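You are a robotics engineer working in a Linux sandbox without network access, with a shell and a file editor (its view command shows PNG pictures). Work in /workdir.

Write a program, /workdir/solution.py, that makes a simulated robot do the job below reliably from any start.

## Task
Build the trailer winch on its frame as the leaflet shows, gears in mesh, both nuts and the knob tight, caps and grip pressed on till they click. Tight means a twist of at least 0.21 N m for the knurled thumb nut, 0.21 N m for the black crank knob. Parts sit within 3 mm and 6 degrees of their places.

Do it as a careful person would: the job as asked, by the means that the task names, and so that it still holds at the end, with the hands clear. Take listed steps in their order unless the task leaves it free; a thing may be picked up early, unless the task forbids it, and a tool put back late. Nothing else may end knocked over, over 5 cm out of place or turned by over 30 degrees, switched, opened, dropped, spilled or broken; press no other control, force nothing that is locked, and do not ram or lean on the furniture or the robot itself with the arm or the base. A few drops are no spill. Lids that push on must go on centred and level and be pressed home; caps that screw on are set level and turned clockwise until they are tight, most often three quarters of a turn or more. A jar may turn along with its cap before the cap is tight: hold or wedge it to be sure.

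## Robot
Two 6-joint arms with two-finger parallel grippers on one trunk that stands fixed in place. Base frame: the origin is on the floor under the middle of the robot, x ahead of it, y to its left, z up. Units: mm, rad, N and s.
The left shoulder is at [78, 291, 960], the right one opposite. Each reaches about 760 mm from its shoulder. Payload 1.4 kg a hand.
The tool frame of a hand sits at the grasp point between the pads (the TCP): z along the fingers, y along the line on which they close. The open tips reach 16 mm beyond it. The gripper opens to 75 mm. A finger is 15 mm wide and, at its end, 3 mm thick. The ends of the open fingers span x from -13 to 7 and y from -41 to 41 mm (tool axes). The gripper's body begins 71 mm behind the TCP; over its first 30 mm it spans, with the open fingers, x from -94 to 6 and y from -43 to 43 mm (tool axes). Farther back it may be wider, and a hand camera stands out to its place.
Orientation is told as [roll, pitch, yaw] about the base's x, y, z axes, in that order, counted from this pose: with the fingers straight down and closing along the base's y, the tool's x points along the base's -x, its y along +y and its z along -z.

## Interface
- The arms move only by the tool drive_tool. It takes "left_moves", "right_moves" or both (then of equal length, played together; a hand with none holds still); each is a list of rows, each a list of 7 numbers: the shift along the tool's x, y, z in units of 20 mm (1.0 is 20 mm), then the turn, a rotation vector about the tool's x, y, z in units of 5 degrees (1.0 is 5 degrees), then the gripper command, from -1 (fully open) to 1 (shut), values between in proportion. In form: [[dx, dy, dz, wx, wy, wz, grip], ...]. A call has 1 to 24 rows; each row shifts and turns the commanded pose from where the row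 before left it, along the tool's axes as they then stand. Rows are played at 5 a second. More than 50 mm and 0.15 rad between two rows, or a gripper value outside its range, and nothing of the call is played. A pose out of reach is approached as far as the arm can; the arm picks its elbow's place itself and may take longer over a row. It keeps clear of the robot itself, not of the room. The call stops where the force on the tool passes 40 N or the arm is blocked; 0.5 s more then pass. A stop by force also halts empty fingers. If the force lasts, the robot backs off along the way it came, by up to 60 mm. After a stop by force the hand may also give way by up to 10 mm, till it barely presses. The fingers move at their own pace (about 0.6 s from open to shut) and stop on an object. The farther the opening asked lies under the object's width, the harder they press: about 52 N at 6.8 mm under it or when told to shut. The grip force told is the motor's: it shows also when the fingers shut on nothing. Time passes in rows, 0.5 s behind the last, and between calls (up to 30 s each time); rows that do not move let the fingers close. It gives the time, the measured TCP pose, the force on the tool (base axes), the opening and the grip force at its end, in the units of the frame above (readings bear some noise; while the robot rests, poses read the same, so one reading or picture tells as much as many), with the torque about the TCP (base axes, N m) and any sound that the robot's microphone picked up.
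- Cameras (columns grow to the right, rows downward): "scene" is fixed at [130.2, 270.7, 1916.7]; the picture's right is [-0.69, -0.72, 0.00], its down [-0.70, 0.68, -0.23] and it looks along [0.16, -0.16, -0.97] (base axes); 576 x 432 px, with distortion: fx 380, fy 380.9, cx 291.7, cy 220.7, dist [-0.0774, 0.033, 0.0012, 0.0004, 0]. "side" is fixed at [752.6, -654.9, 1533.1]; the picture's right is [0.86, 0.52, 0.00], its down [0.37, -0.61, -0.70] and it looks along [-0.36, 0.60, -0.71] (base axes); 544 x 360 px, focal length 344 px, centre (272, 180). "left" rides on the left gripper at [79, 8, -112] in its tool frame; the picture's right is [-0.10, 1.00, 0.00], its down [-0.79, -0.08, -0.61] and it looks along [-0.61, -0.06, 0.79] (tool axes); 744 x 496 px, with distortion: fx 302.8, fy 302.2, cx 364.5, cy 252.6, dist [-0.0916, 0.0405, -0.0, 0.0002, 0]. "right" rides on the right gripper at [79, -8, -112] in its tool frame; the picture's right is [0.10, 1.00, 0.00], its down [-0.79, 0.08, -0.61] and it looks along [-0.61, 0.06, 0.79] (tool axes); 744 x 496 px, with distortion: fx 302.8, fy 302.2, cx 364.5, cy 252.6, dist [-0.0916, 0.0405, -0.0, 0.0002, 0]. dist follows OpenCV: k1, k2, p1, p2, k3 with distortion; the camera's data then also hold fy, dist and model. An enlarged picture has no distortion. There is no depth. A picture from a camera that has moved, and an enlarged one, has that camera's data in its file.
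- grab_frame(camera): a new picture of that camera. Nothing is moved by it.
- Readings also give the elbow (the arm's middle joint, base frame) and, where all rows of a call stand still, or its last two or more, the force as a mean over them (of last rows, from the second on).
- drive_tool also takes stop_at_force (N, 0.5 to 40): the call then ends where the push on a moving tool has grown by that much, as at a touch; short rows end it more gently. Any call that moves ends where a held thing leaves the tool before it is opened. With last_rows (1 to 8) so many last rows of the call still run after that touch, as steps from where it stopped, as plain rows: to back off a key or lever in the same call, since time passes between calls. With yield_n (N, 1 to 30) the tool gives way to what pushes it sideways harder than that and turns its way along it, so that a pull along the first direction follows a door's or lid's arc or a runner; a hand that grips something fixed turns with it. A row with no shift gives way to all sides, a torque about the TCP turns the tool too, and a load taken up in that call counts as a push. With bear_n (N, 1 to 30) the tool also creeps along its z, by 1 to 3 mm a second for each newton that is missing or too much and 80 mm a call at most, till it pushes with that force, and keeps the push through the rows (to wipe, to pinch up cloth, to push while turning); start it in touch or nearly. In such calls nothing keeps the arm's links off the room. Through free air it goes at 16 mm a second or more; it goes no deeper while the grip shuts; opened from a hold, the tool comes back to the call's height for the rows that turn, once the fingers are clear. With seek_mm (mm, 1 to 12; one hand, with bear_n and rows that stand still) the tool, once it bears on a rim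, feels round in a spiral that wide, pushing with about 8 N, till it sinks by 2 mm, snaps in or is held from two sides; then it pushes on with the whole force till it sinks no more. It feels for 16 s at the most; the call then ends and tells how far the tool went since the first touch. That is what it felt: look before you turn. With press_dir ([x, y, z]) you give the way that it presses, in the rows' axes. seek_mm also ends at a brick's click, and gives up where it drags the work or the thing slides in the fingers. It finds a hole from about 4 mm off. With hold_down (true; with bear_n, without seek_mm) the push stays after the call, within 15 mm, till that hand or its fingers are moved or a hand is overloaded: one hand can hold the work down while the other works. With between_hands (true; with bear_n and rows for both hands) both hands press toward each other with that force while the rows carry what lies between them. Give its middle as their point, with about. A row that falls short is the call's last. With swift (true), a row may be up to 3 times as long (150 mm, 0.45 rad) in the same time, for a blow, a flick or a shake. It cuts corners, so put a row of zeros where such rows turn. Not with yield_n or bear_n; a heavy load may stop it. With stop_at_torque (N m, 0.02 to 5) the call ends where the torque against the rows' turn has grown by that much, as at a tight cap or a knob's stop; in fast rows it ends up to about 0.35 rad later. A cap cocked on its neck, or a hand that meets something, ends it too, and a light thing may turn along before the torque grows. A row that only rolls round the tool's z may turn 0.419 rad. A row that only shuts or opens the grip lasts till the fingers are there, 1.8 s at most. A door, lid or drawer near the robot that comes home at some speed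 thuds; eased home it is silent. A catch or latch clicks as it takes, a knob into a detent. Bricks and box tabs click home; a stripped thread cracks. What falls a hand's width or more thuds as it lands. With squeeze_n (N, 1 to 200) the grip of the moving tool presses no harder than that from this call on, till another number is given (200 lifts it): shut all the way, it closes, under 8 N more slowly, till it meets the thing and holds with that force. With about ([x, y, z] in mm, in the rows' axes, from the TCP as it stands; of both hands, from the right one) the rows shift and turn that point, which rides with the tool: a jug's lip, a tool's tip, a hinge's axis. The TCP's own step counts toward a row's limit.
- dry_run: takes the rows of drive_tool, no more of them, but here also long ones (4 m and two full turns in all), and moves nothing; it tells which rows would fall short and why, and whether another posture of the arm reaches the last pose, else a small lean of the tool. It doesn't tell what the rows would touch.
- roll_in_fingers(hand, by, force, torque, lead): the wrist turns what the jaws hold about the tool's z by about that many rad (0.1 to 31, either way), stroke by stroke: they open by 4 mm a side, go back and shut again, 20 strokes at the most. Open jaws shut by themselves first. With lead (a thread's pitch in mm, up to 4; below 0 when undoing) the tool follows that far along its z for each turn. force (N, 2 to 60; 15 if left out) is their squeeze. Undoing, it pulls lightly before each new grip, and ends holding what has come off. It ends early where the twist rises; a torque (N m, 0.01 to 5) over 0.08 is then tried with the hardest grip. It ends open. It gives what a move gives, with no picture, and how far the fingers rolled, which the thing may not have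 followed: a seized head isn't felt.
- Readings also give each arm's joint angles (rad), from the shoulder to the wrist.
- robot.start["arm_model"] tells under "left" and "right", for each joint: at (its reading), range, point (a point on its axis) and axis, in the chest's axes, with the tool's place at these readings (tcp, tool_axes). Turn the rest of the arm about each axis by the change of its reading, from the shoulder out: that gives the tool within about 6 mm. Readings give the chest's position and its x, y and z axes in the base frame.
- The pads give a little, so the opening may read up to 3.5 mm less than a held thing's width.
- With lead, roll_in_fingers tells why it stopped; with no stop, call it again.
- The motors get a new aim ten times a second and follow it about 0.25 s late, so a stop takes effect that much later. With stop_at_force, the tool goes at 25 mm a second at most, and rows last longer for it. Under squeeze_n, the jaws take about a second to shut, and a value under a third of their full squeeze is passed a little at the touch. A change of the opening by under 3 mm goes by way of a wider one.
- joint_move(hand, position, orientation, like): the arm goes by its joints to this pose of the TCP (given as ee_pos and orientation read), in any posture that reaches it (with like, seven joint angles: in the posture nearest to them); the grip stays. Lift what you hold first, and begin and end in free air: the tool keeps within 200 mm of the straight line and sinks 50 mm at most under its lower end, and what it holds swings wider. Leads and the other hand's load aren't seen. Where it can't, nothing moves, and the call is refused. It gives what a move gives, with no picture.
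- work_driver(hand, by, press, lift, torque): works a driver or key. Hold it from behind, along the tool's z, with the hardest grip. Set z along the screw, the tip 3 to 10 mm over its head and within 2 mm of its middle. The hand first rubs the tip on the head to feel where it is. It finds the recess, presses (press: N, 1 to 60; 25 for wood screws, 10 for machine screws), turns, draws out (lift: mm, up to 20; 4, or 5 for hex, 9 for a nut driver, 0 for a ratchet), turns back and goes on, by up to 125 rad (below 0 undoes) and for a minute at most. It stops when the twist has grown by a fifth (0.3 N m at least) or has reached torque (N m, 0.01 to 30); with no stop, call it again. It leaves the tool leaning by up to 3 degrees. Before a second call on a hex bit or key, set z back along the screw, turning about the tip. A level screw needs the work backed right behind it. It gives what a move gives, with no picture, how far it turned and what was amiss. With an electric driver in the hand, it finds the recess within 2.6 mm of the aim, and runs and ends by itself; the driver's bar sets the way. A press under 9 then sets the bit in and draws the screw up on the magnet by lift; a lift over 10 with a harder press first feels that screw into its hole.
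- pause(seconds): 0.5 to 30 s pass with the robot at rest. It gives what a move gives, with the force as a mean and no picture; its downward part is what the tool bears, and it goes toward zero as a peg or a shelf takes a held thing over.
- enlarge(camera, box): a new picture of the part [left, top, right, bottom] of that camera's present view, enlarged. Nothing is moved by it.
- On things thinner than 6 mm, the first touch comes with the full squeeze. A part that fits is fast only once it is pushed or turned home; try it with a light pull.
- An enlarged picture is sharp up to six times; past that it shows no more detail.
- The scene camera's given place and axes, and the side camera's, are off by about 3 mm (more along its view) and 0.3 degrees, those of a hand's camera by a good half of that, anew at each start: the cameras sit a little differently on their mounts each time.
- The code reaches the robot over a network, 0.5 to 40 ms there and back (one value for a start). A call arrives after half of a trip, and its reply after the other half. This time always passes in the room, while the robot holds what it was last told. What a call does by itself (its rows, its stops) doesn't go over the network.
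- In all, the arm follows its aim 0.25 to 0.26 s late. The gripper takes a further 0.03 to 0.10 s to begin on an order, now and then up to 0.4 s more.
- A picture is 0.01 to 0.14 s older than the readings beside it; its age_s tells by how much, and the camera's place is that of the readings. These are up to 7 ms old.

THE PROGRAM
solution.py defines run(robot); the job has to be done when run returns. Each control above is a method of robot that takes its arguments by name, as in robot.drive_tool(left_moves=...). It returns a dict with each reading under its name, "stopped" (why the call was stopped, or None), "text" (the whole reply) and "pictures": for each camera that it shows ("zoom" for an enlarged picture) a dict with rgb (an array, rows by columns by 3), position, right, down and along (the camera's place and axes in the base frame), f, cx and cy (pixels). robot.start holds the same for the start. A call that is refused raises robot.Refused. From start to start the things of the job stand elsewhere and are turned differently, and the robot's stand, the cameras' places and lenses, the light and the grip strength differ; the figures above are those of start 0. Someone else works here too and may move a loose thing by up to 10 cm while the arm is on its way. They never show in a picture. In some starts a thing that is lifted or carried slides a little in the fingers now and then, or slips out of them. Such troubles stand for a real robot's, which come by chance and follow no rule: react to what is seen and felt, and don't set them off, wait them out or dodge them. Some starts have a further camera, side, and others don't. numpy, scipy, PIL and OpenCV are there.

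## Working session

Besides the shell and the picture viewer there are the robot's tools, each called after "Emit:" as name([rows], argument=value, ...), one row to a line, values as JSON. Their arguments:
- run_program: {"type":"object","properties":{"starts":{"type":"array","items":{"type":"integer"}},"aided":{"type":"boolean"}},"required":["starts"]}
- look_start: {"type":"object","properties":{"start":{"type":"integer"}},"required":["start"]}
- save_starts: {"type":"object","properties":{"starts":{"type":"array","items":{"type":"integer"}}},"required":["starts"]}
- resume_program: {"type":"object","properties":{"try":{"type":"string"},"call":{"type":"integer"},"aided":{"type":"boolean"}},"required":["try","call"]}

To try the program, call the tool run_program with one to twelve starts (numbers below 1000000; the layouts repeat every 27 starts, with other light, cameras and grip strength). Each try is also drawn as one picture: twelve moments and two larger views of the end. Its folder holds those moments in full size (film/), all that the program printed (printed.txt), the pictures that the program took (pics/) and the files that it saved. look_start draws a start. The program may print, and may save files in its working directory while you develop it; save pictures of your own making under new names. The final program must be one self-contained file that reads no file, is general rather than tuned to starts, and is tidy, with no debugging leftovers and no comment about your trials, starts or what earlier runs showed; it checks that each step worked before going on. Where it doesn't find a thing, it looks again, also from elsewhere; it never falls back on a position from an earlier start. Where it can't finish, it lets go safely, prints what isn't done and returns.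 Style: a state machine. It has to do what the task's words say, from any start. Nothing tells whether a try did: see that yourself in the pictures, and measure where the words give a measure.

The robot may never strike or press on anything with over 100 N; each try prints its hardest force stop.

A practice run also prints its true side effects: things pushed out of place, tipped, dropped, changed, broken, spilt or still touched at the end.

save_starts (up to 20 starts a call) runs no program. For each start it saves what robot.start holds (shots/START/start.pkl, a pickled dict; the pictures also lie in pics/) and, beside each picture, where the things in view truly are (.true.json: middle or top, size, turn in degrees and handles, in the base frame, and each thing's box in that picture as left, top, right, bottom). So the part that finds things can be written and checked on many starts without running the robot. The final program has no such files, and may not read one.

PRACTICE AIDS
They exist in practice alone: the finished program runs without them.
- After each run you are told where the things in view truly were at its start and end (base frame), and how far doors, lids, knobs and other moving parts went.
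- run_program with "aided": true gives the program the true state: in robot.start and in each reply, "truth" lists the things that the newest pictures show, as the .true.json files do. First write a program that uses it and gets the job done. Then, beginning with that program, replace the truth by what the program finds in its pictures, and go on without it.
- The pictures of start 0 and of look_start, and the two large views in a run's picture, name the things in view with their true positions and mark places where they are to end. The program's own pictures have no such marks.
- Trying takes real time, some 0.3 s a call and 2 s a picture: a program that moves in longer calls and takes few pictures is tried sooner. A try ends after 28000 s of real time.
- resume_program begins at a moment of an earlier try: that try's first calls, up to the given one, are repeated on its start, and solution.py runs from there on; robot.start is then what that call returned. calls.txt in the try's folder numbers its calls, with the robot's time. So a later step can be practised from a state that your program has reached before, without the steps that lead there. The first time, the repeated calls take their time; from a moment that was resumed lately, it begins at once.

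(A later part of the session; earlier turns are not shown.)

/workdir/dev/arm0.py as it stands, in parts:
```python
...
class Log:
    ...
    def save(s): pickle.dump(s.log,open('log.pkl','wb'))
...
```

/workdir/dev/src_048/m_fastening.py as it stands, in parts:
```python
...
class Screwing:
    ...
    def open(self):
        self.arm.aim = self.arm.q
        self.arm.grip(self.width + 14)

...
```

```bash
cd /workdir && cat src/c_parts.py; cat dev/drv2.py; cat dev/build.py
```

```text
from b_shapes import *

# ------------------------------------------------------------------- parts
# A thing's origin is at its foot, on the axis of its hole. The frame's lies on top of its
# plate, with x from the left stud to the right one.

FRAME_HEIGHT = 24.0
LEFT_STUD, AXLE, BEARING, RIGHT_STUD = (-105, 0), (-30, 0), (32.5, 0), (105, 0)
PAWL_POST, STOP_PIN = (72, -20), (52, -31)
SCREWS = tuple(itertools.product((-110, 110), (-44, 44)))
CRANK_PIN = (115, 0)
STAND_PEGS = ((-28, 0), (28, 0))


def frame_shape():
    s = Shape(1.0).slab(270, 120, 3, -FRAME_HEIGHT, -4).slab(249.8, 113.9, 12, -4, 0)
    s.rim(rounded(55, 14, 0, (62, 40)), 0.3).holes(0, 7.25, at=BEARING)
    for screw in SCREWS:
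        s.holes(1.5, 4.4, at=screw)
    for stud in (LEFT_STUD, RIGHT_STUD):
        s.pin(4, 0, 84.7, 2.5, 3, stud)
    s.pin(6, 0, 83.5, 4.8, 1.2, AXLE).pin(3, 0, 19.3, 2.2, 0.8, STOP_PIN)
    s.pin(8, 0, 11.7, 7.3, 0.8, PAWL_POST).pin(4, 11.7, 29.6, 3, 1.2, PAWL_POST)
    return s.paint("white", rounded(230, 104, 20), 0)


def drum_shape():
    s = Shape().prism(gear(40, 52.5, 47, (0.08, 0.205, 0.32)), 0, 6).core(47, 0, 6)
    s.rod(27, 6, 51).holes(51, 10.7, 7.15).bore(6.5)
    return s.paint("brass", circle(41), 6).paint("blue", circle(19), 51)


def shaft_shape():
    s = Shape().rod(7, 0, 16).prism(gear(10, 15, 9.4, (0.05, 0.19, 0.3), 90 * DEG), 16, 26)
    s.core(9.4, 16, 26).prism(hexagon(15), 26, 37).core(7.5, 26, 37).rod(7, 37, 110)
    return s.prism(hexagon(10), 110, 119).core(5, 110, 119).pin(3.75, 119, 130, 2.5, 1.5)


def ring_shape():
    s = Shape().prism(toothed(12, [(0, 18), (0.06, 14.6)]), 0, 10).core(14.6, 0, 10)
    return s.rim(hexagon(16.3), 0, -1).rim(hexagon(16.3), 10).paint("steel", circle(12), 10)


def pawl_shape():
    outline = np.vstack([polar(9, np.linspace(-129.5, 129.5, 60) * DEG), (-34.9, 1), (-34.9, -1)])
    s = Shape().prism(outline, 0, 10).core(9, 0, 10).holes(10, 4.55)
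    for x, half in ((-14, 5), (-22, 3.4), (-29, 2), (-34.5, 0.9)):
        s.box((x, -half, 0), (0, half, 10))
    return s.paint("red", np.vstack([circle(6.8), rounded(18, 2, 1, (-17, 0))]), 10)


def plate_shape():
    s = Shape(1.0).slab(250, 48, 12, 0, 4)
    for at, radius in ((LEFT_STUD, 4.5), (AXLE, 6.3), (BEARING, 9.85), (RIGHT_STUD, 4.5)):
        s.holes(4, radius, at=at)
    return s.paint("white", rounded(230, 36, 15), 4)


def crank_shape():
    outline = rounded(138.3, 26, 6.3, (56.15, 0))
    outline[:, 1] -= 2.9 * np.sign(outline[:, 1]) * (outline[:, 0] > 50)
    s = Shape().prism(outline, 0, 10).rim(hexagon(10.6), 10).pin(5, 10, 50, 4.2, 1, CRANK_PIN)
    s.box((-11, -11.3, 0), (50, 11.3, 10)).box((40, -9.6, 0), (122, 9.6, 10))
    return s.paint("white", rounded(85, 10, 5, (55, 0)), 10)


def nut_shape():
    s = Shape().rod(9, 0, 5).rim(circle(14.35), 5.05, -1).flank(14.8, 5, 13).core(14.5, 5, 12.6)
    return s.core(13.2, 5, 14).holes(14, 5, 13.6).bore(5).paint("brass", circle(9), 14)


def knob_shape():
    s = Shape().rod(9, 0, 5).rim(lobed(17, 3), 4.5, -1).rim(lobed(17, 3), 15.8)
    for lobe in polar(11.8, np.arange(18, 360, 72) * DEG):
        s.flank(6, 5, 15, lobe).core(5.9, 5.3, 14.5, lobe)
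    s.core(14, 4.5, 15.8).holes(16, 8.4, 5.05).bore(5)
    return s.paint("black", circle(11), 16).paint("brass", circle(6.6), 16)


def cap_shape(radius, bore, top, end, taper, colour):
    s = Shape().pin(radius, 0, top, end, taper).bore(bore)
    return s.paint(colour, circle(radius / 2), top)


def stand_shape():
    s = Shape(1.0).slab(100, 40, 0, 0, 6)
    for peg in STAND_PEGS:
        s.core(9, 6, 19, peg).pin(5.1, 19, 25.2, 4, 1, peg)
    return s.paint("wood", rounded(10, 30, 5), 6)


def rack_shape():
    s = Shape(1.0).box((-67, -10, 0), (67, 10, 6))
    return s.slab(12, 80, 0, 0, 14, (-67, 0)).slab(12, 80, 0, 0, 14, (67, 0))


def leaflet_shape():
    s = Shape()
    for z in range(0, 300, 30):
        s.box((-220, 0.45 * z - 2, z), (220, 250, z + 30))
    return s


# A finger's cross-sections in tool axes: z, least x and thickness.
FINGER = np.array([(16, -5, 3.2), (4, -16, 4.8), (-11, -29, 7.5), (-25, -42, 12.5), (-39, -60, 17.5),
                   (-50, -96, 22.5), (-66, -96, 23)], float)


def finger_shape(side):
    s = Shape()
    for wire in (((-41.7, 1.57, -24.8), (-16.2, -0.13, 3.2)), ((-3.4, 0, 15.95), (4.6, 0, 15.95)),
                 ((6.6, 0.3, 14.85), (6.6, 2.4, 14.85)), ((6.1, 4.78, 4.2), (6.1, 7.44, -10.8)),
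                 ((6.1, 8.1, -12.8), (6.1, 13.1, -24.8))):
        s.wire(*np.multiply(wire, (1, side, 1)))
    for sections in (FINGER[:3], FINGER[2:5], FINGER[4:]):
        s.hull([(x, side * y, z) for z, back, thick in sections for x in (back, 7) for y in (0, thick)])
    return s


def palm_shape():
    s = Shape().box((-95, -44, -91), (7, 44, -66)).core(32, -200, -91, (-44, 0))
    return s.box((68, -25, -142), (104, 25, -104)).box((0, -16, -130), (70, 16, -100))


SHAPES = {
    "finger": finger_shape(1),
    "thumb": finger_shape(-1),
    "palm": palm_shape(),
    "frame": frame_shape(),
    "washer": Shape().rod(16, 0, 2.5).holes(2.5, 7.15).paint("white", circle(11.5), 2.5),
    "drum": drum_shape(),
    "cheek": Shape().rod(40, 0, 1.8).rod(12.85, 1.8, 12).holes(12, 7.1).bore(7.1)
                    .paint("brass", circle(30), 1.8),
    "shaft": shaft_shape(),
    "ring": ring_shape(),
    "pawl": pawl_shape(),
    "yellow cap": cap_shape(8, 4.2, 11.6, 7.35, 1.5, "yellow"),
    "tube": Shape().rod(9.5, 0, 70).holes(70, 4.6).paint("white", circle(7), 70),
    "plate": plate_shape(),
    "bush": Shape().rod(9.4, 0.9, 3.6).core(8.5, 0, 2).rod(14, 3.6, 12.6).holes(12.6, 7.3).bore(7.3)
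                   .paint("brass", circle(10.2), 12.6),
    "nut": nut_shape(),
    "blue cap": cap_shape(11.5, 6.2, 13.2, 10.9, 1.5, "blue"),
    "crank": crank_shape(),
    "knob": knob_shape(),
    "grip": cap_shape(13.4, 5.5, 66, 10.7, 4, "black").rim(circle(13.4), 62, -1),
    "stand": stand_shape(),
    "rack": rack_shape(),
    "block": Shape(1.0).slab(50, 50, 0, 0, 20).paint("wood", circle(20), 20),
    "leaflet": leaflet_shape(),
    "trunk": Shape().box((-200, -420, 0), (165, 420, 1300)),
}
# The turn after which a thing looks the same again; the others are round.
PERIODS = {kind: degrees * DEG for kind, degrees in dict(
    frame=360, drum=9, shaft=180, ring=60, pawl=360, plate=360, crank=360, knob=72,
    stand=180, rack=180, block=90).items()}
# How else than upright a part may come to rest. Washers and the plate are alike on both sides.
ON_SIDE, ON_HEAD = ry(90 * DEG), ry(180 * DEG)
FALLS = {"tube": [ON_SIDE], "grip": [ON_SIDE], "shaft": [ry(95.2 * DEG)], "cheek": [ON_HEAD],
         "drum": [ry(119.6 * DEG), ON_HEAD], "crank": [rx(90 * DEG), rx(-90 * DEG)],
         "pawl": [rx(90 * DEG) @ rz(13.3 * DEG)],
         **dict.fromkeys(("ring", "yellow cap", "bush", "nut", "blue cap", "knob"), [ON_SIDE, ON_HEAD])}


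def resting(kind, axes):
    """The pose in which a part that is turned so rests on a floor, its middle over the origin."""
    shape = SHAPES[kind]
    return pose(-np.r_[axes[:2] @ shape.middle, min(shape.rims[:, 0] @ axes[2])], axes)


@dataclass(eq=False)
class Thing:
    kind: str
    local: np.ndarray         # its pose on its carrier
    carrier: object = None    # an arm, another thing, or None for the bench
    doubtful: bool = False    # it may rest otherwise than is believed

    @property
    def shape(self):
        return SHAPES[self.kind]

    @property
    def pose(self):
        return self.local if self.carrier is None else self.carrier.pose @ self.local

    @property
    def at(self):
        return self.pose[:3, 3]

    @property
    def middle(self):
        return apply(self.pose, self.shape.middle)

    @property
    def floor(self):
        return apply(self.pose, self.shape.rims[:, 0])[:, 2].min()

    @property
    def fallen(self):
        return lean_of(self.pose) > 1

    @property
    def upended(self):
        return lean_of(self.pose) > 2.6

    def slopes(self):
        """How it moves in the base frame with each of its unknowns."""
        return adjoint(self.pose)

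    def correct(self, step):
        self.local = self.local @ nudge(step)
import sys; sys.path.insert(0,'/workdir/dev')
import hook,traceback
from n_main import *
def run(robot):
    robot=hook.attach(robot); s=hook.start_number(); b=Builder(robot)
    try:
        b.todo=[STEPS[i] for i in (4,8,9,10,11,15,16)]
        real=Builder.tick_off
        def tick_off(b):
            if b.step.kind=='crank':
                sh,cr,bu,fr=map(b.scene.one,('shaft','crank','bush','frame'))
                d=fr.pose[:3,:3]@np.r_[polar(3.5,{2014:180,2012:0,2049:90,2071:200}[s]*DEG),0]
                if s==2071:
                    place=Fitting.place; Fitting.place=lambda f,h: shifted(place(f,h),d)
                else:
                    P=cr.pose,bu.pose; sh.local=inv(fr.pose)@turned(sh.pose,sh.at,rot(np.cross(UP,d)/130)); cr.local,bu.local=(inv(sh.pose)@p for p in P)
            return real(b)
        Builder.tick_off=tick_off
        def screw(b): print('height',b.fitting.height,'misses',b.misses); return b.tick_off
        Builder.screw=screw
        hook.CAP=1100; b.run(b.survey)
    except Exception: note(traceback.format_exc()); print(traceback.format_exc()[-300:])
    finally: robot.save()
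"""Joins src/ into one file without the development lines."""
import ast,glob,re,sys
parts=[]
for f in sorted(glob.glob('/workdir/src/[a-z]_*.py')):
    text=open(f).read(); lines=text.split('\n'); drop=set()
    for n in ast.walk(ast.parse(text)):
        if isinstance(n,ast.Expr) and isinstance(n.value,ast.Call) and getattr(n.value.func,'id','') in('note','show','checkpoint'):
            drop|=set(range(n.lineno-1,n.end_lineno))
    parts.append('\n'.join(l for i,l in enumerate(lines) if i not in drop and '# DEV' not in l and not re.match(r'from [a-z]_\w+ import \*',l)).strip('\n'))
s='\n\n\n'.join(parts)+'\n'
s=re.sub(r'\n{4,}','\n\n\n',s); s=re.sub(r'\n\n\n( +\S)',r'\n\n\1',s)
tree=ast.parse(s); out=sys.argv[1] if len(sys.argv)>1 else '/workdir/solution.py'; open(out,'w').write(s)
words=re.findall(r'\w+',s)
names=[n.name for n in ast.walk(tree) if isinstance(n,(ast.FunctionDef,ast.ClassDef))]+[t.id for n in tree.body if isinstance(n,ast.Assign) for t in ast.walk(n.targets[0]) if isinstance(t,ast.Name)]
print(len(s.split('\n')),'lines; longest',max(map(len,s.split('\n'))),'; unused:',[n for n in names if words.count(n)<2],'; leftovers:',[w for w in('note','show','checkpoint','quiet','DEV','report') if w+'(' in s])
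top=[n.name for n in tree.body if isinstance(n,(ast.FunctionDef,ast.ClassDef))]; print('twice',{n for n in top if top.count(n)>1})
for fn in ast.walk(tree):
    if isinstance(fn,ast.FunctionDef):
        st={n.id for n in ast.walk(fn) if isinstance(n,ast.Name) and isinstance(n.ctx,ast.Store)}; ld={n.id for n in ast.walk(fn) if isinstance(n,ast.Name) and isinstance(n.ctx,ast.Load)}
        if st-ld-{'_'}: print('unused local',fn.name,st-ld-{'_'})
        called={n.func.id for n in ast.walk(fn) if isinstance(n,ast.Call) and isinstance(n.func,ast.Name)}
        if (st|{a.arg for a in fn.args.args})&called&set(top): print('SHADOWED',fn.name,st&called&set(top))
```

```bash
cd /workdir && cat dev/hook.py; cat dev/rp.py | head -60; ls runs/048_start3049/pics/*.png | xargs -n1 basename | tr '\n' ' ' | tail -c 2500; echo; cat runs/048_start3049/printed.txt | tail -30; ls runs/048_start3049/pics | wc -l
```

```text
"""Development harness: call log, notes with sim time, overlays."""
import sys,os,pickle,time,json,glob,importlib
sys.path[:0]=['/workdir/src','/workdir/dev']
import numpy as np,cv2
np.set_printoptions(precision=2,suppress=True,linewidth=200)
class Log:
    def __init__(s,robot): s.r=robot; s.log=[]; s.start=robot.start; s.Refused=robot.Refused; s.time=robot.start['time_s']; s.truth=robot.start.get('truth'); s.count=0
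    def __getattr__(s,n):
        if n.startswith('__'): raise AttributeError(n)
        def f(**k):
            if s.time>CAP: raise TimeoutError('sim cap')
            r=getattr(s.r,n)(**k); s.count+=1; s.log.append((n,k,{a:b for a,b in r.items() if a!='pictures'})); s.time=r.get('time_s',s.time)
            if r.get('truth'): s.truth=r['truth']
            odd=[l for l in r['text'].split('\n') if n not in('enlarge','grab_frame') and l and not l.startswith(('left_','right_','time_s','chest','left joints allow','right joints allow'))]
            odd=[l for l in odd if 'stops so far' not in l and 'every row is in reach' not in l]
            if odd: note('  REPLY',*odd)
            return r
        return f
    def save(s): pickle.dump(s.log,open('log.pkl','wb'))
R=None; F=None; CAP=3600
def note(*a):
    global F
    if a_geometry.QUIET: return
    if F is None: F=open('notes.txt','w')
    print(f'[{R.count} {R.time:.0f}]' if R else '',*a,file=F,flush=True)
import a_geometry; a_geometry.note=note
def attach(robot):
    global R; R=Log(robot); return R
def show(view,things,tag=''):
    from util import draw
    os.makedirs('ov',exist_ok=True)
    if R and R.truth and len(things)<6:
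        for t in things:
            G=[g for g in R.truth if NAMES.get(t.kind,'#') in g['name']]
            if G:
                o={'pawl':-13,'crank':56}.get(t.kind,0); c=a_geometry.apply(t.pose,(o,0,t.shape.height/2)); g=min(G,key=lambda g:np.linalg.norm(c-g['centre']))
                from c_parts import PERIODS
                note('     TRUTH',t.kind,'err',c-g['centre'],'yaw %.1f'%(np.degrees(a_geometry.wrap(a_geometry.yaw_of(t.pose)-np.radians(g['yaw']),PERIODS[t.kind])) if t.kind in PERIODS else 0),g['centre'],g['foot_top_z'],'lean %.1f'%np.degrees(a_geometry.lean_of(t.pose)))
    with open('obs.pkl','ab') as f: pickle.dump((R.count,view.camera,[(t.kind,t.pose,type(t.carrier).__name__) for t in things],[(t.kind,t.pose) for t in getattr(view,'screens',()) if t not in things]),f)
    cv2.imwrite(f'ov/{R.count if R else 0:04d}_{things[0].kind.replace(" ","")}{tag}.jpg',draw(view,things,getattr(view,'screens',())),[1,90])
a_geometry.show=show
class P(pickle.Pickler):
    def persistent_id(s,o): return 'robot' if isinstance(o,Log) else None
class U(pickle.Unpickler):
    def persistent_load(s,i): return R
def last_reading():
    for n,k,r in reversed(R.log):
        if 'left_ee_pos' in r: return r
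    return R.start
def checkpoint(obj,label=''):
    os.makedirs('ck',exist_ok=True); r=last_reading(); name=f'ck/{R.count:04d}'
    with open(name+'.pkl','wb') as f: P(f).dump(obj)
    json.dump([R.count,R.time,r['left_ee_pos']+r['right_ee_pos']],open(name+'.json','w')); note('CHECKPOINT',label); R.save()
def start_number(): return int(os.getcwd().split('start')[-1].split('_')[0])
def restore():
    if R.start['time_s']<1: return None
    best=[]
    for f in glob.glob(f'/workdir/runs/*_start{start_number()}/ck/*.json')+glob.glob(f'/workdir/runs/*_start{start_number()}_*/ck/*.json'):
        c,t,p=json.load(open(f)); best.append((round(abs(t-R.start['time_s'])+np.abs(np.array(p)-(R.start['left_ee_pos']+R.start['right_ee_pos'])).sum(),1),f,c))
    d,f,R.count=min(best); note('RESTORED',f,d)
    return U(open(f[:-4]+'pkl','rb')).load()
def load(f): return U(open(f,'rb')).load()
a_geometry.checkpoint=checkpoint
NAMES={'washer':'washer','drum':'strap drum','cheek':'cheek','shaft':'pinion','ring':'ratchet','pawl':'red pawl','tube':'tube','plate':'side plate','bush':'bush','crank':'winch crank','nut':'thumb nut','knob':'knob','yellow cap':'yellow'}
"""Replay helpers: pictures of a run by call number."""
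import sys; sys.path[:0]=['/workdir/src','/workdir/dev']
import pickle,glob,json,hook,a_geometry
a_geometry.note=lambda *a:None; a_geometry.show=lambda *a:None
from n_main import *
from PIL import Image
class Run:
    def __init__(s,name,first=0):
        s.dir='/workdir/runs/'+name; s.L=pickle.load(open(s.dir+'/log.pkl','rb')); s.first=first
        J=sorted((f for f in glob.glob(s.dir+'/pics/*.json') if 'true' not in f and '/000_' not in f),key=lambda f:int(f.split('/')[-1].split('_')[0]))
        s.files=dict(zip([i+1+first for i,(n,k,r) in enumerate(s.L) if n in('enlarge','grab_frame')],J))
    def call(s,c): return s.L[c-1-s.first]
    def pic(s,c):
        d=json.load(open(s.files[c])); d['rgb']=np.array(Image.open(s.files[c][:-4]+'png').convert('RGB')); return d
    def state(s,c): return hook.load(s.dir+'/ck/%04d.pkl'%c)[0]
    def view(s,scene,c):
        arm=scene.arms[s.call(c)[1]['camera']=='right']; v=View(s.pic(c)); arm.observe(v.camera@inv(arm.mount)); v.eye,v.mount=arm.eye,arm.mount
        for k in range(c,s.first,-1):
            if 'left_ee_pos' in s.call(k)[2]: arm.width=s.call(k)[2][arm.hand+'_grip_width']; arm.partner.read(s.call(k)[2]); break
        v.screens=[t for t in scene.screens() if t.kind!='palm' or norm(t.at-arm.at)>1]; return arm,scene.aimed(v)
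oom.png 425_zoom.png 429_zoom.png 432_zoom.png 439_zoom.png 445_zoom.png 448_zoom.png 449_zoom.png 460_zoom.png 461_zoom.png 464_zoom.png 467_zoom.png 474_zoom.png 480_zoom.png 483_zoom.png 484_zoom.png 500_zoom.png 501_zoom.png 504_left.png 507_left.png 514_left.png 527_scene.png 528_zoom.png 529_zoom.png 530_zoom.png 531_zoom.png 532_zoom.png 533_zoom.png 534_zoom.png 535_zoom.png 536_zoom.png 537_zoom.png 538_zoom.png 539_zoom.png 540_zoom.png 541_zoom.png 542_zoom.png 543_zoom.png 544_zoom.png 550_zoom.png 556_scene.png 557_zoom.png 558_zoom.png 559_zoom.png 560_zoom.png 561_zoom.png 562_zoom.png 563_zoom.png 564_zoom.png 565_zoom.png 566_zoom.png 567_zoom.png 568_zoom.png 569_zoom.png 570_zoom.png 571_zoom.png 572_zoom.png 573_zoom.png 579_zoom.png 586_scene.png 587_zoom.png 588_zoom.png 589_zoom.png 590_zoom.png 591_zoom.png 592_zoom.png 593_zoom.png 594_zoom.png 595_zoom.png 596_zoom.png 597_zoom.png 598_zoom.png 599_zoom.png 600_zoom.png 601_zoom.png 602_zoom.png 603_zoom.png 609_zoom.png 615_scene.png 616_zoom.png 617_zoom.png 618_zoom.png 619_zoom.png 620_zoom.png 621_zoom.png 622_zoom.png 623_zoom.png 624_zoom.png 625_zoom.png 626_zoom.png 627_zoom.png 628_zoom.png 629_zoom.png 630_zoom.png 631_zoom.png 632_zoom.png 638_zoom.png 645_scene.png 646_zoom.png 647_zoom.png 648_zoom.png 649_zoom.png 650_zoom.png 651_zoom.png 652_zoom.png 653_zoom.png 654_zoom.png 655_zoom.png 656_zoom.png 657_zoom.png 658_zoom.png 659_zoom.png 660_zoom.png 661_zoom.png 662_zoom.png 668_zoom.png 674_scene.png 675_zoom.png 676_zoom.png 677_zoom.png 678_zoom.png 679_zoom.png 680_zoom.png 681_zoom.png 682_zoom.png 683_zoom.png 684_zoom.png 685_zoom.png 686_zoom.png 687_zoom.png 688_zoom.png 689_zoom.png 690_zoom.png 691_zoom.png 697_zoom.png 704_scene.png 705_zoom.png 706_zoom.png 707_zoom.png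 708_zoom.png 709_zoom.png 710_zoom.png 711_zoom.png 712_zoom.png 713_zoom.png 714_zoom.png 715_zoom.png 716_zoom.png 717_zoom.png 718_zoom.png 719_zoom.png 720_zoom.png 721_zoom.png 727_zoom.png 733_scene.png 734_zoom.png 735_zoom.png 736_zoom.png 737_zoom.png 738_zoom.png 739_zoom.png 740_zoom.png 741_zoom.png 742_zoom.png 743_zoom.png 744_zoom.png 745_zoom.png 746_zoom.png 747_zoom.png 748_zoom.png 749_zoom.png 750_zoom.png 756_zoom.png 763_scene.png 764_zoom.png 765_zoom.png 766_zoom.png 767_zoom.png 768_zoom.png 769_zoom.png 770_zoom.png 771_zoom.png 772_zoom.png 773_zoom.png 774_zoom.png 775_zoom.png 776_zoom.png 777_zoom.png 778_zoom.png 779_zoom.png 780_zoom.png 786_zoom.png 
The washer is in place.
The drum is in place.
The cheek is in place.
The washer is in place.
The shaft is in place.
The ring is in place.
The pawl stands 3 degrees off the frame's line.
The pawl is in place.
The yellow cap is in place.
The tube is in place.
The tube is in place.
Setback: the plate has slipped out.
Setback: the plate is out of reach.
Setback: the plate is out of reach.
Setback: the plate is out of reach.
Setback: the plate is out of reach.
Setback: the plate is out of reach.
Setback: the plate is out of reach.
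Setback: the plate is out of reach.
Setback: the plate is out of reach.
Setback: the plate is out of reach.
Stopped: the plate is out of reach. Not done: plate, bush, nut, nut, blue cap, crank, knob, grip
598
```

```bash
cd /workdir && python3 - <<'E'
from PIL import Image
import glob
rows=[]
for name in ('048_start3049','048_start3036'):
    J=sorted(glob.glob(f'runs/{name}/pics/*.png'),key=lambda f:int(f.split('/')[-1].split('_')[0]))
    i=[k for k,f in enumerate(J) if 'scene' in f and int(f.split('/')[-1].split('_')[0])>480][0]
    sel=J[i-3:i]+[J[i+18] if 'scene' not in J[i+18] else J[i+17]]
    print([s.split('/')[-1] for s in sel])
    rows.append(sel)
W=Image.new('RGB',(4*500,2*334))
for r,sel in enumerate(rows):
    for c,f in enumerate(sel): W.paste(Image.open(f).convert('RGB').resize((500,334)),(c*500,r*334))
W.save('view/n001.png')
E
```

```text
['504_left.png', '507_left.png', '514_left.png', '550_zoom.png']
['500_left.png', '503_left.png', '511_left.png', '551_zoom.png']
```

View /workdir/view/n001.png

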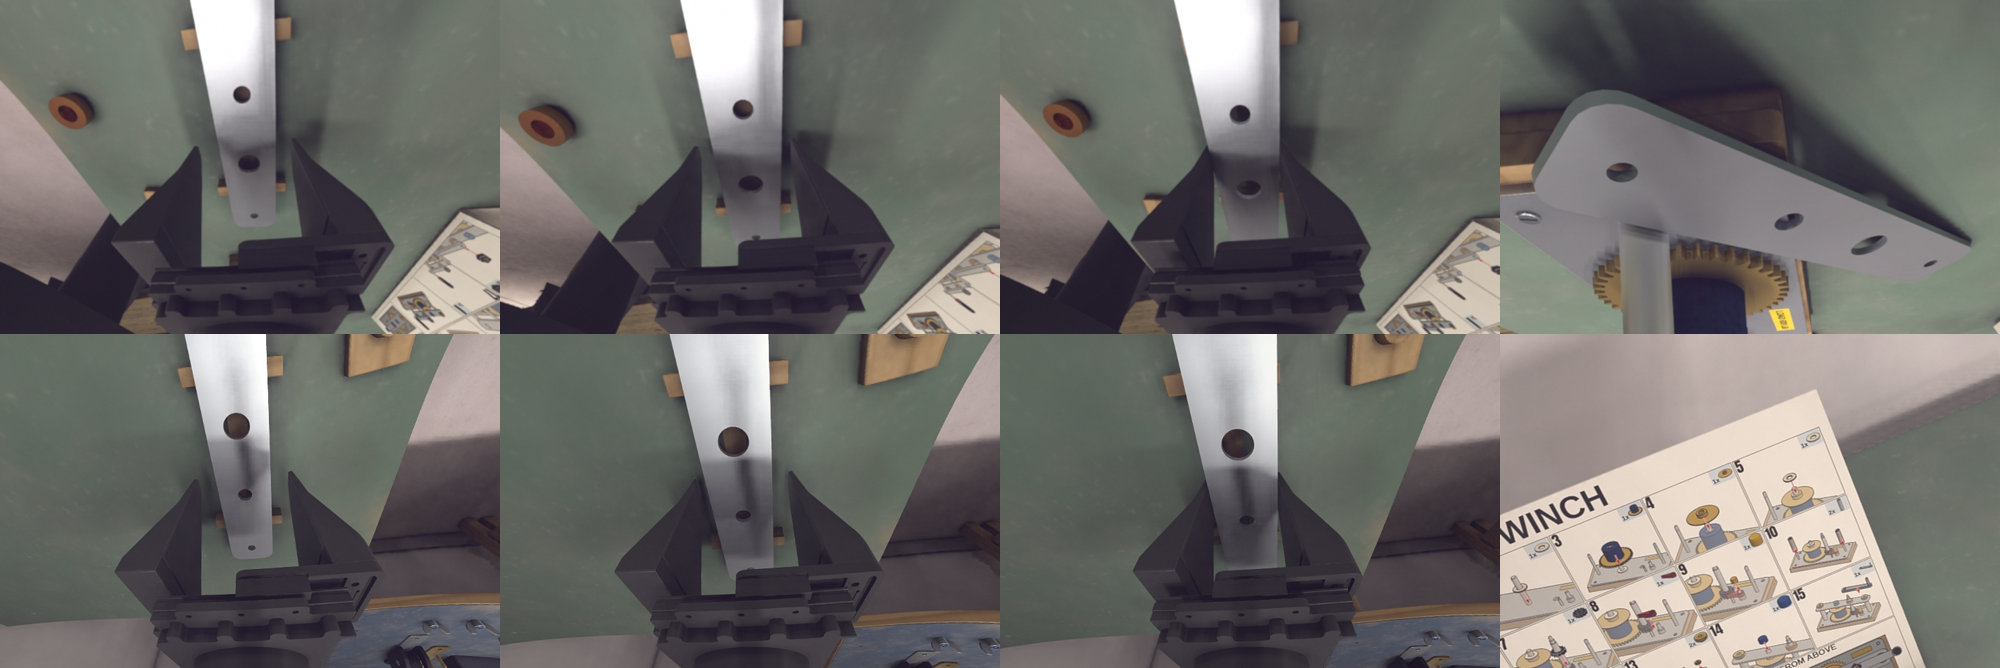

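```bash
cd /workdir && cat dev/ed.py; grep -n "def search" -A48 src/d_vision.py; grep -n "def turned" -A5 src/a_geometry.py; nproc; cat dev/drv.py | head -70
```

```text
def sub(p,*pairs):
    p=__import__('os').path.join('/workdir',p); s=open(p).read()
    for a,b in pairs:
        assert a in s,(p,a)
        s=s.replace(a,b)
    open(p,'w').write(s)
def cut(p,a,b,new):
    p=__import__('os').path.join('/workdir',p); s=open(p).read(); i=s.index(a); j=s.index(b,i) if b else len(s)
    open(p,'w').write(s[:i]+new+s[j:])
184:def search(view, points, ways, pivot, doubt):
185-    """The motion about the pivot, within the doubt, that lays the edges best on the picture."""
186-    thin = np.s_[::len(points) // 200 + 1]
187-    points, ways = points[thin], ways[thin]
188-    root = np.linalg.cholesky(doubt)
189-    _, sizes, modes = np.linalg.svd(edge_slopes(view, points, ways, pivot) @ root, False)
190-    sizes = np.maximum(sizes / np.sqrt(len(points)), 1e-6)
191-    stride = 1.2
192-    while np.prod(2 * np.rint(3 * sizes / stride) + 1) > 5000:
193-        stride *= 1.2
194-    counts = np.rint(3 * sizes / stride)
195-    tries = np.array(list(itertools.product(*(np.arange(-n, n + 1) for n in counts))))
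196-    tries = tries * stride / sizes
197-    local, local_ways = apply(inv(pivot), points), ways @ pivot[:3, :3]
198-    while True:
199-        steps = tries @ modes @ root.T
200-        axes = (pivot[:3, :3] @ Rotation.from_rotvec(steps[:, 3:]).as_matrix()).transpose(0, 2, 1)
201-        support = view.support(local @ axes + apply(pivot, steps[:, None, :3]),
202-                               local_ways @ axes, max(round(0.7 * stride), 0.8)).mean(1)
203-        order = np.argsort(0.003 * np.sum(tries ** 2, 1) - support)[:40]
204-        if stride < 1.3:
205-            return steps[order[0]]
206-        stride /= 2
207-        splits = [(-1, 1) if size > stride / 4 else (0,) for size in sizes]
208-        offsets = np.array(list(itertools.product(*splits))) * stride / sizes / 2
209-        tries = (tries[order, None] + offsets).reshape(-1, 6)
210-
211-
212-def align(view, points, ways, pivot, doubt, step, reaches=(4, 3, 2, 2)):
213-    """Refines a motion about the pivot that moves the edges, as one body, onto the picture's."""
214-    prior = np.linalg.inv(doubt)
215-
216-    def moved():
217-        motion = pivot @ nudge(step) @ inv(pivot)
218-        return apply(motion, points), ways @ motion[:3, :3].T
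219-
220-    for reach in reaches:
221-        at, normal = view.normals(*moved())
222-        offset, sure = view.crossings(at, normal, reach)
223-        sure = sure * view.inside(at, 2)
224-        slopes = edge_slopes(view, *moved(), pivot @ pose(step[:3]))
225-        change = np.zeros(6)
226-        for scale in (0.6, 0.35, 0.25, 0.25):
227-            rest = (offset - slopes @ change) / (scale * reach)
228-            weighted = slopes.T * sure / (1 + rest ** 2 / 2) ** 2
229-            information = weighted @ slopes + prior
230-            change = np.linalg.solve(information, weighted @ offset - prior @ step)
231-        step = step + change
232-    return Fit(step, np.linalg.inv(information), float(view.support(*moved()).mean()))
81:def turned(p, centre, axes):
82-    """The pose p after a turn about a point, both given in p's outer frame."""
83-    return pose(centre, axes) @ pose(-np.asarray(centre, float)) @ p
84-
85-
86-def nudge(step):
2
import sys; sys.path.insert(0,'/workdir/dev')
import hook,traceback
from n_main import *
SUB={}
SKIP=('ring','yellow cap','bush','nut','blue cap','cheek','washer','knob')
def run(robot):
    robot=hook.attach(robot)
    real=Builder.give_up
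    def give_up(b):
        if b.todo and b.step.kind in SKIP and len(b.todo)>1 and not any(a.held for a in b.scene.arms):
            note('SKIPPED',b.step.kind); print('skipped',b.step.kind,b.mishaps[-1])
            if b.fitting: b.done.append(b.thing)
            b.todo.pop(0); b.fitting=None; b.mishaps=[]; b.tried=[]; return b.recover
        return real(b)
    Builder.give_up=give_up
    try:
        st=hook.restore()
        if st is None:
            b=Builder(robot); name='survey'
            if hook.start_number() in SUB: b.todo=[STEPS[i] for i in SUB[hook.start_number()]]
        else: b,name=st
        b.run(getattr(b,name))
    except Exception: note(traceback.format_exc()); print(traceback.format_exc()[-300:])
    finally: robot.save()
```

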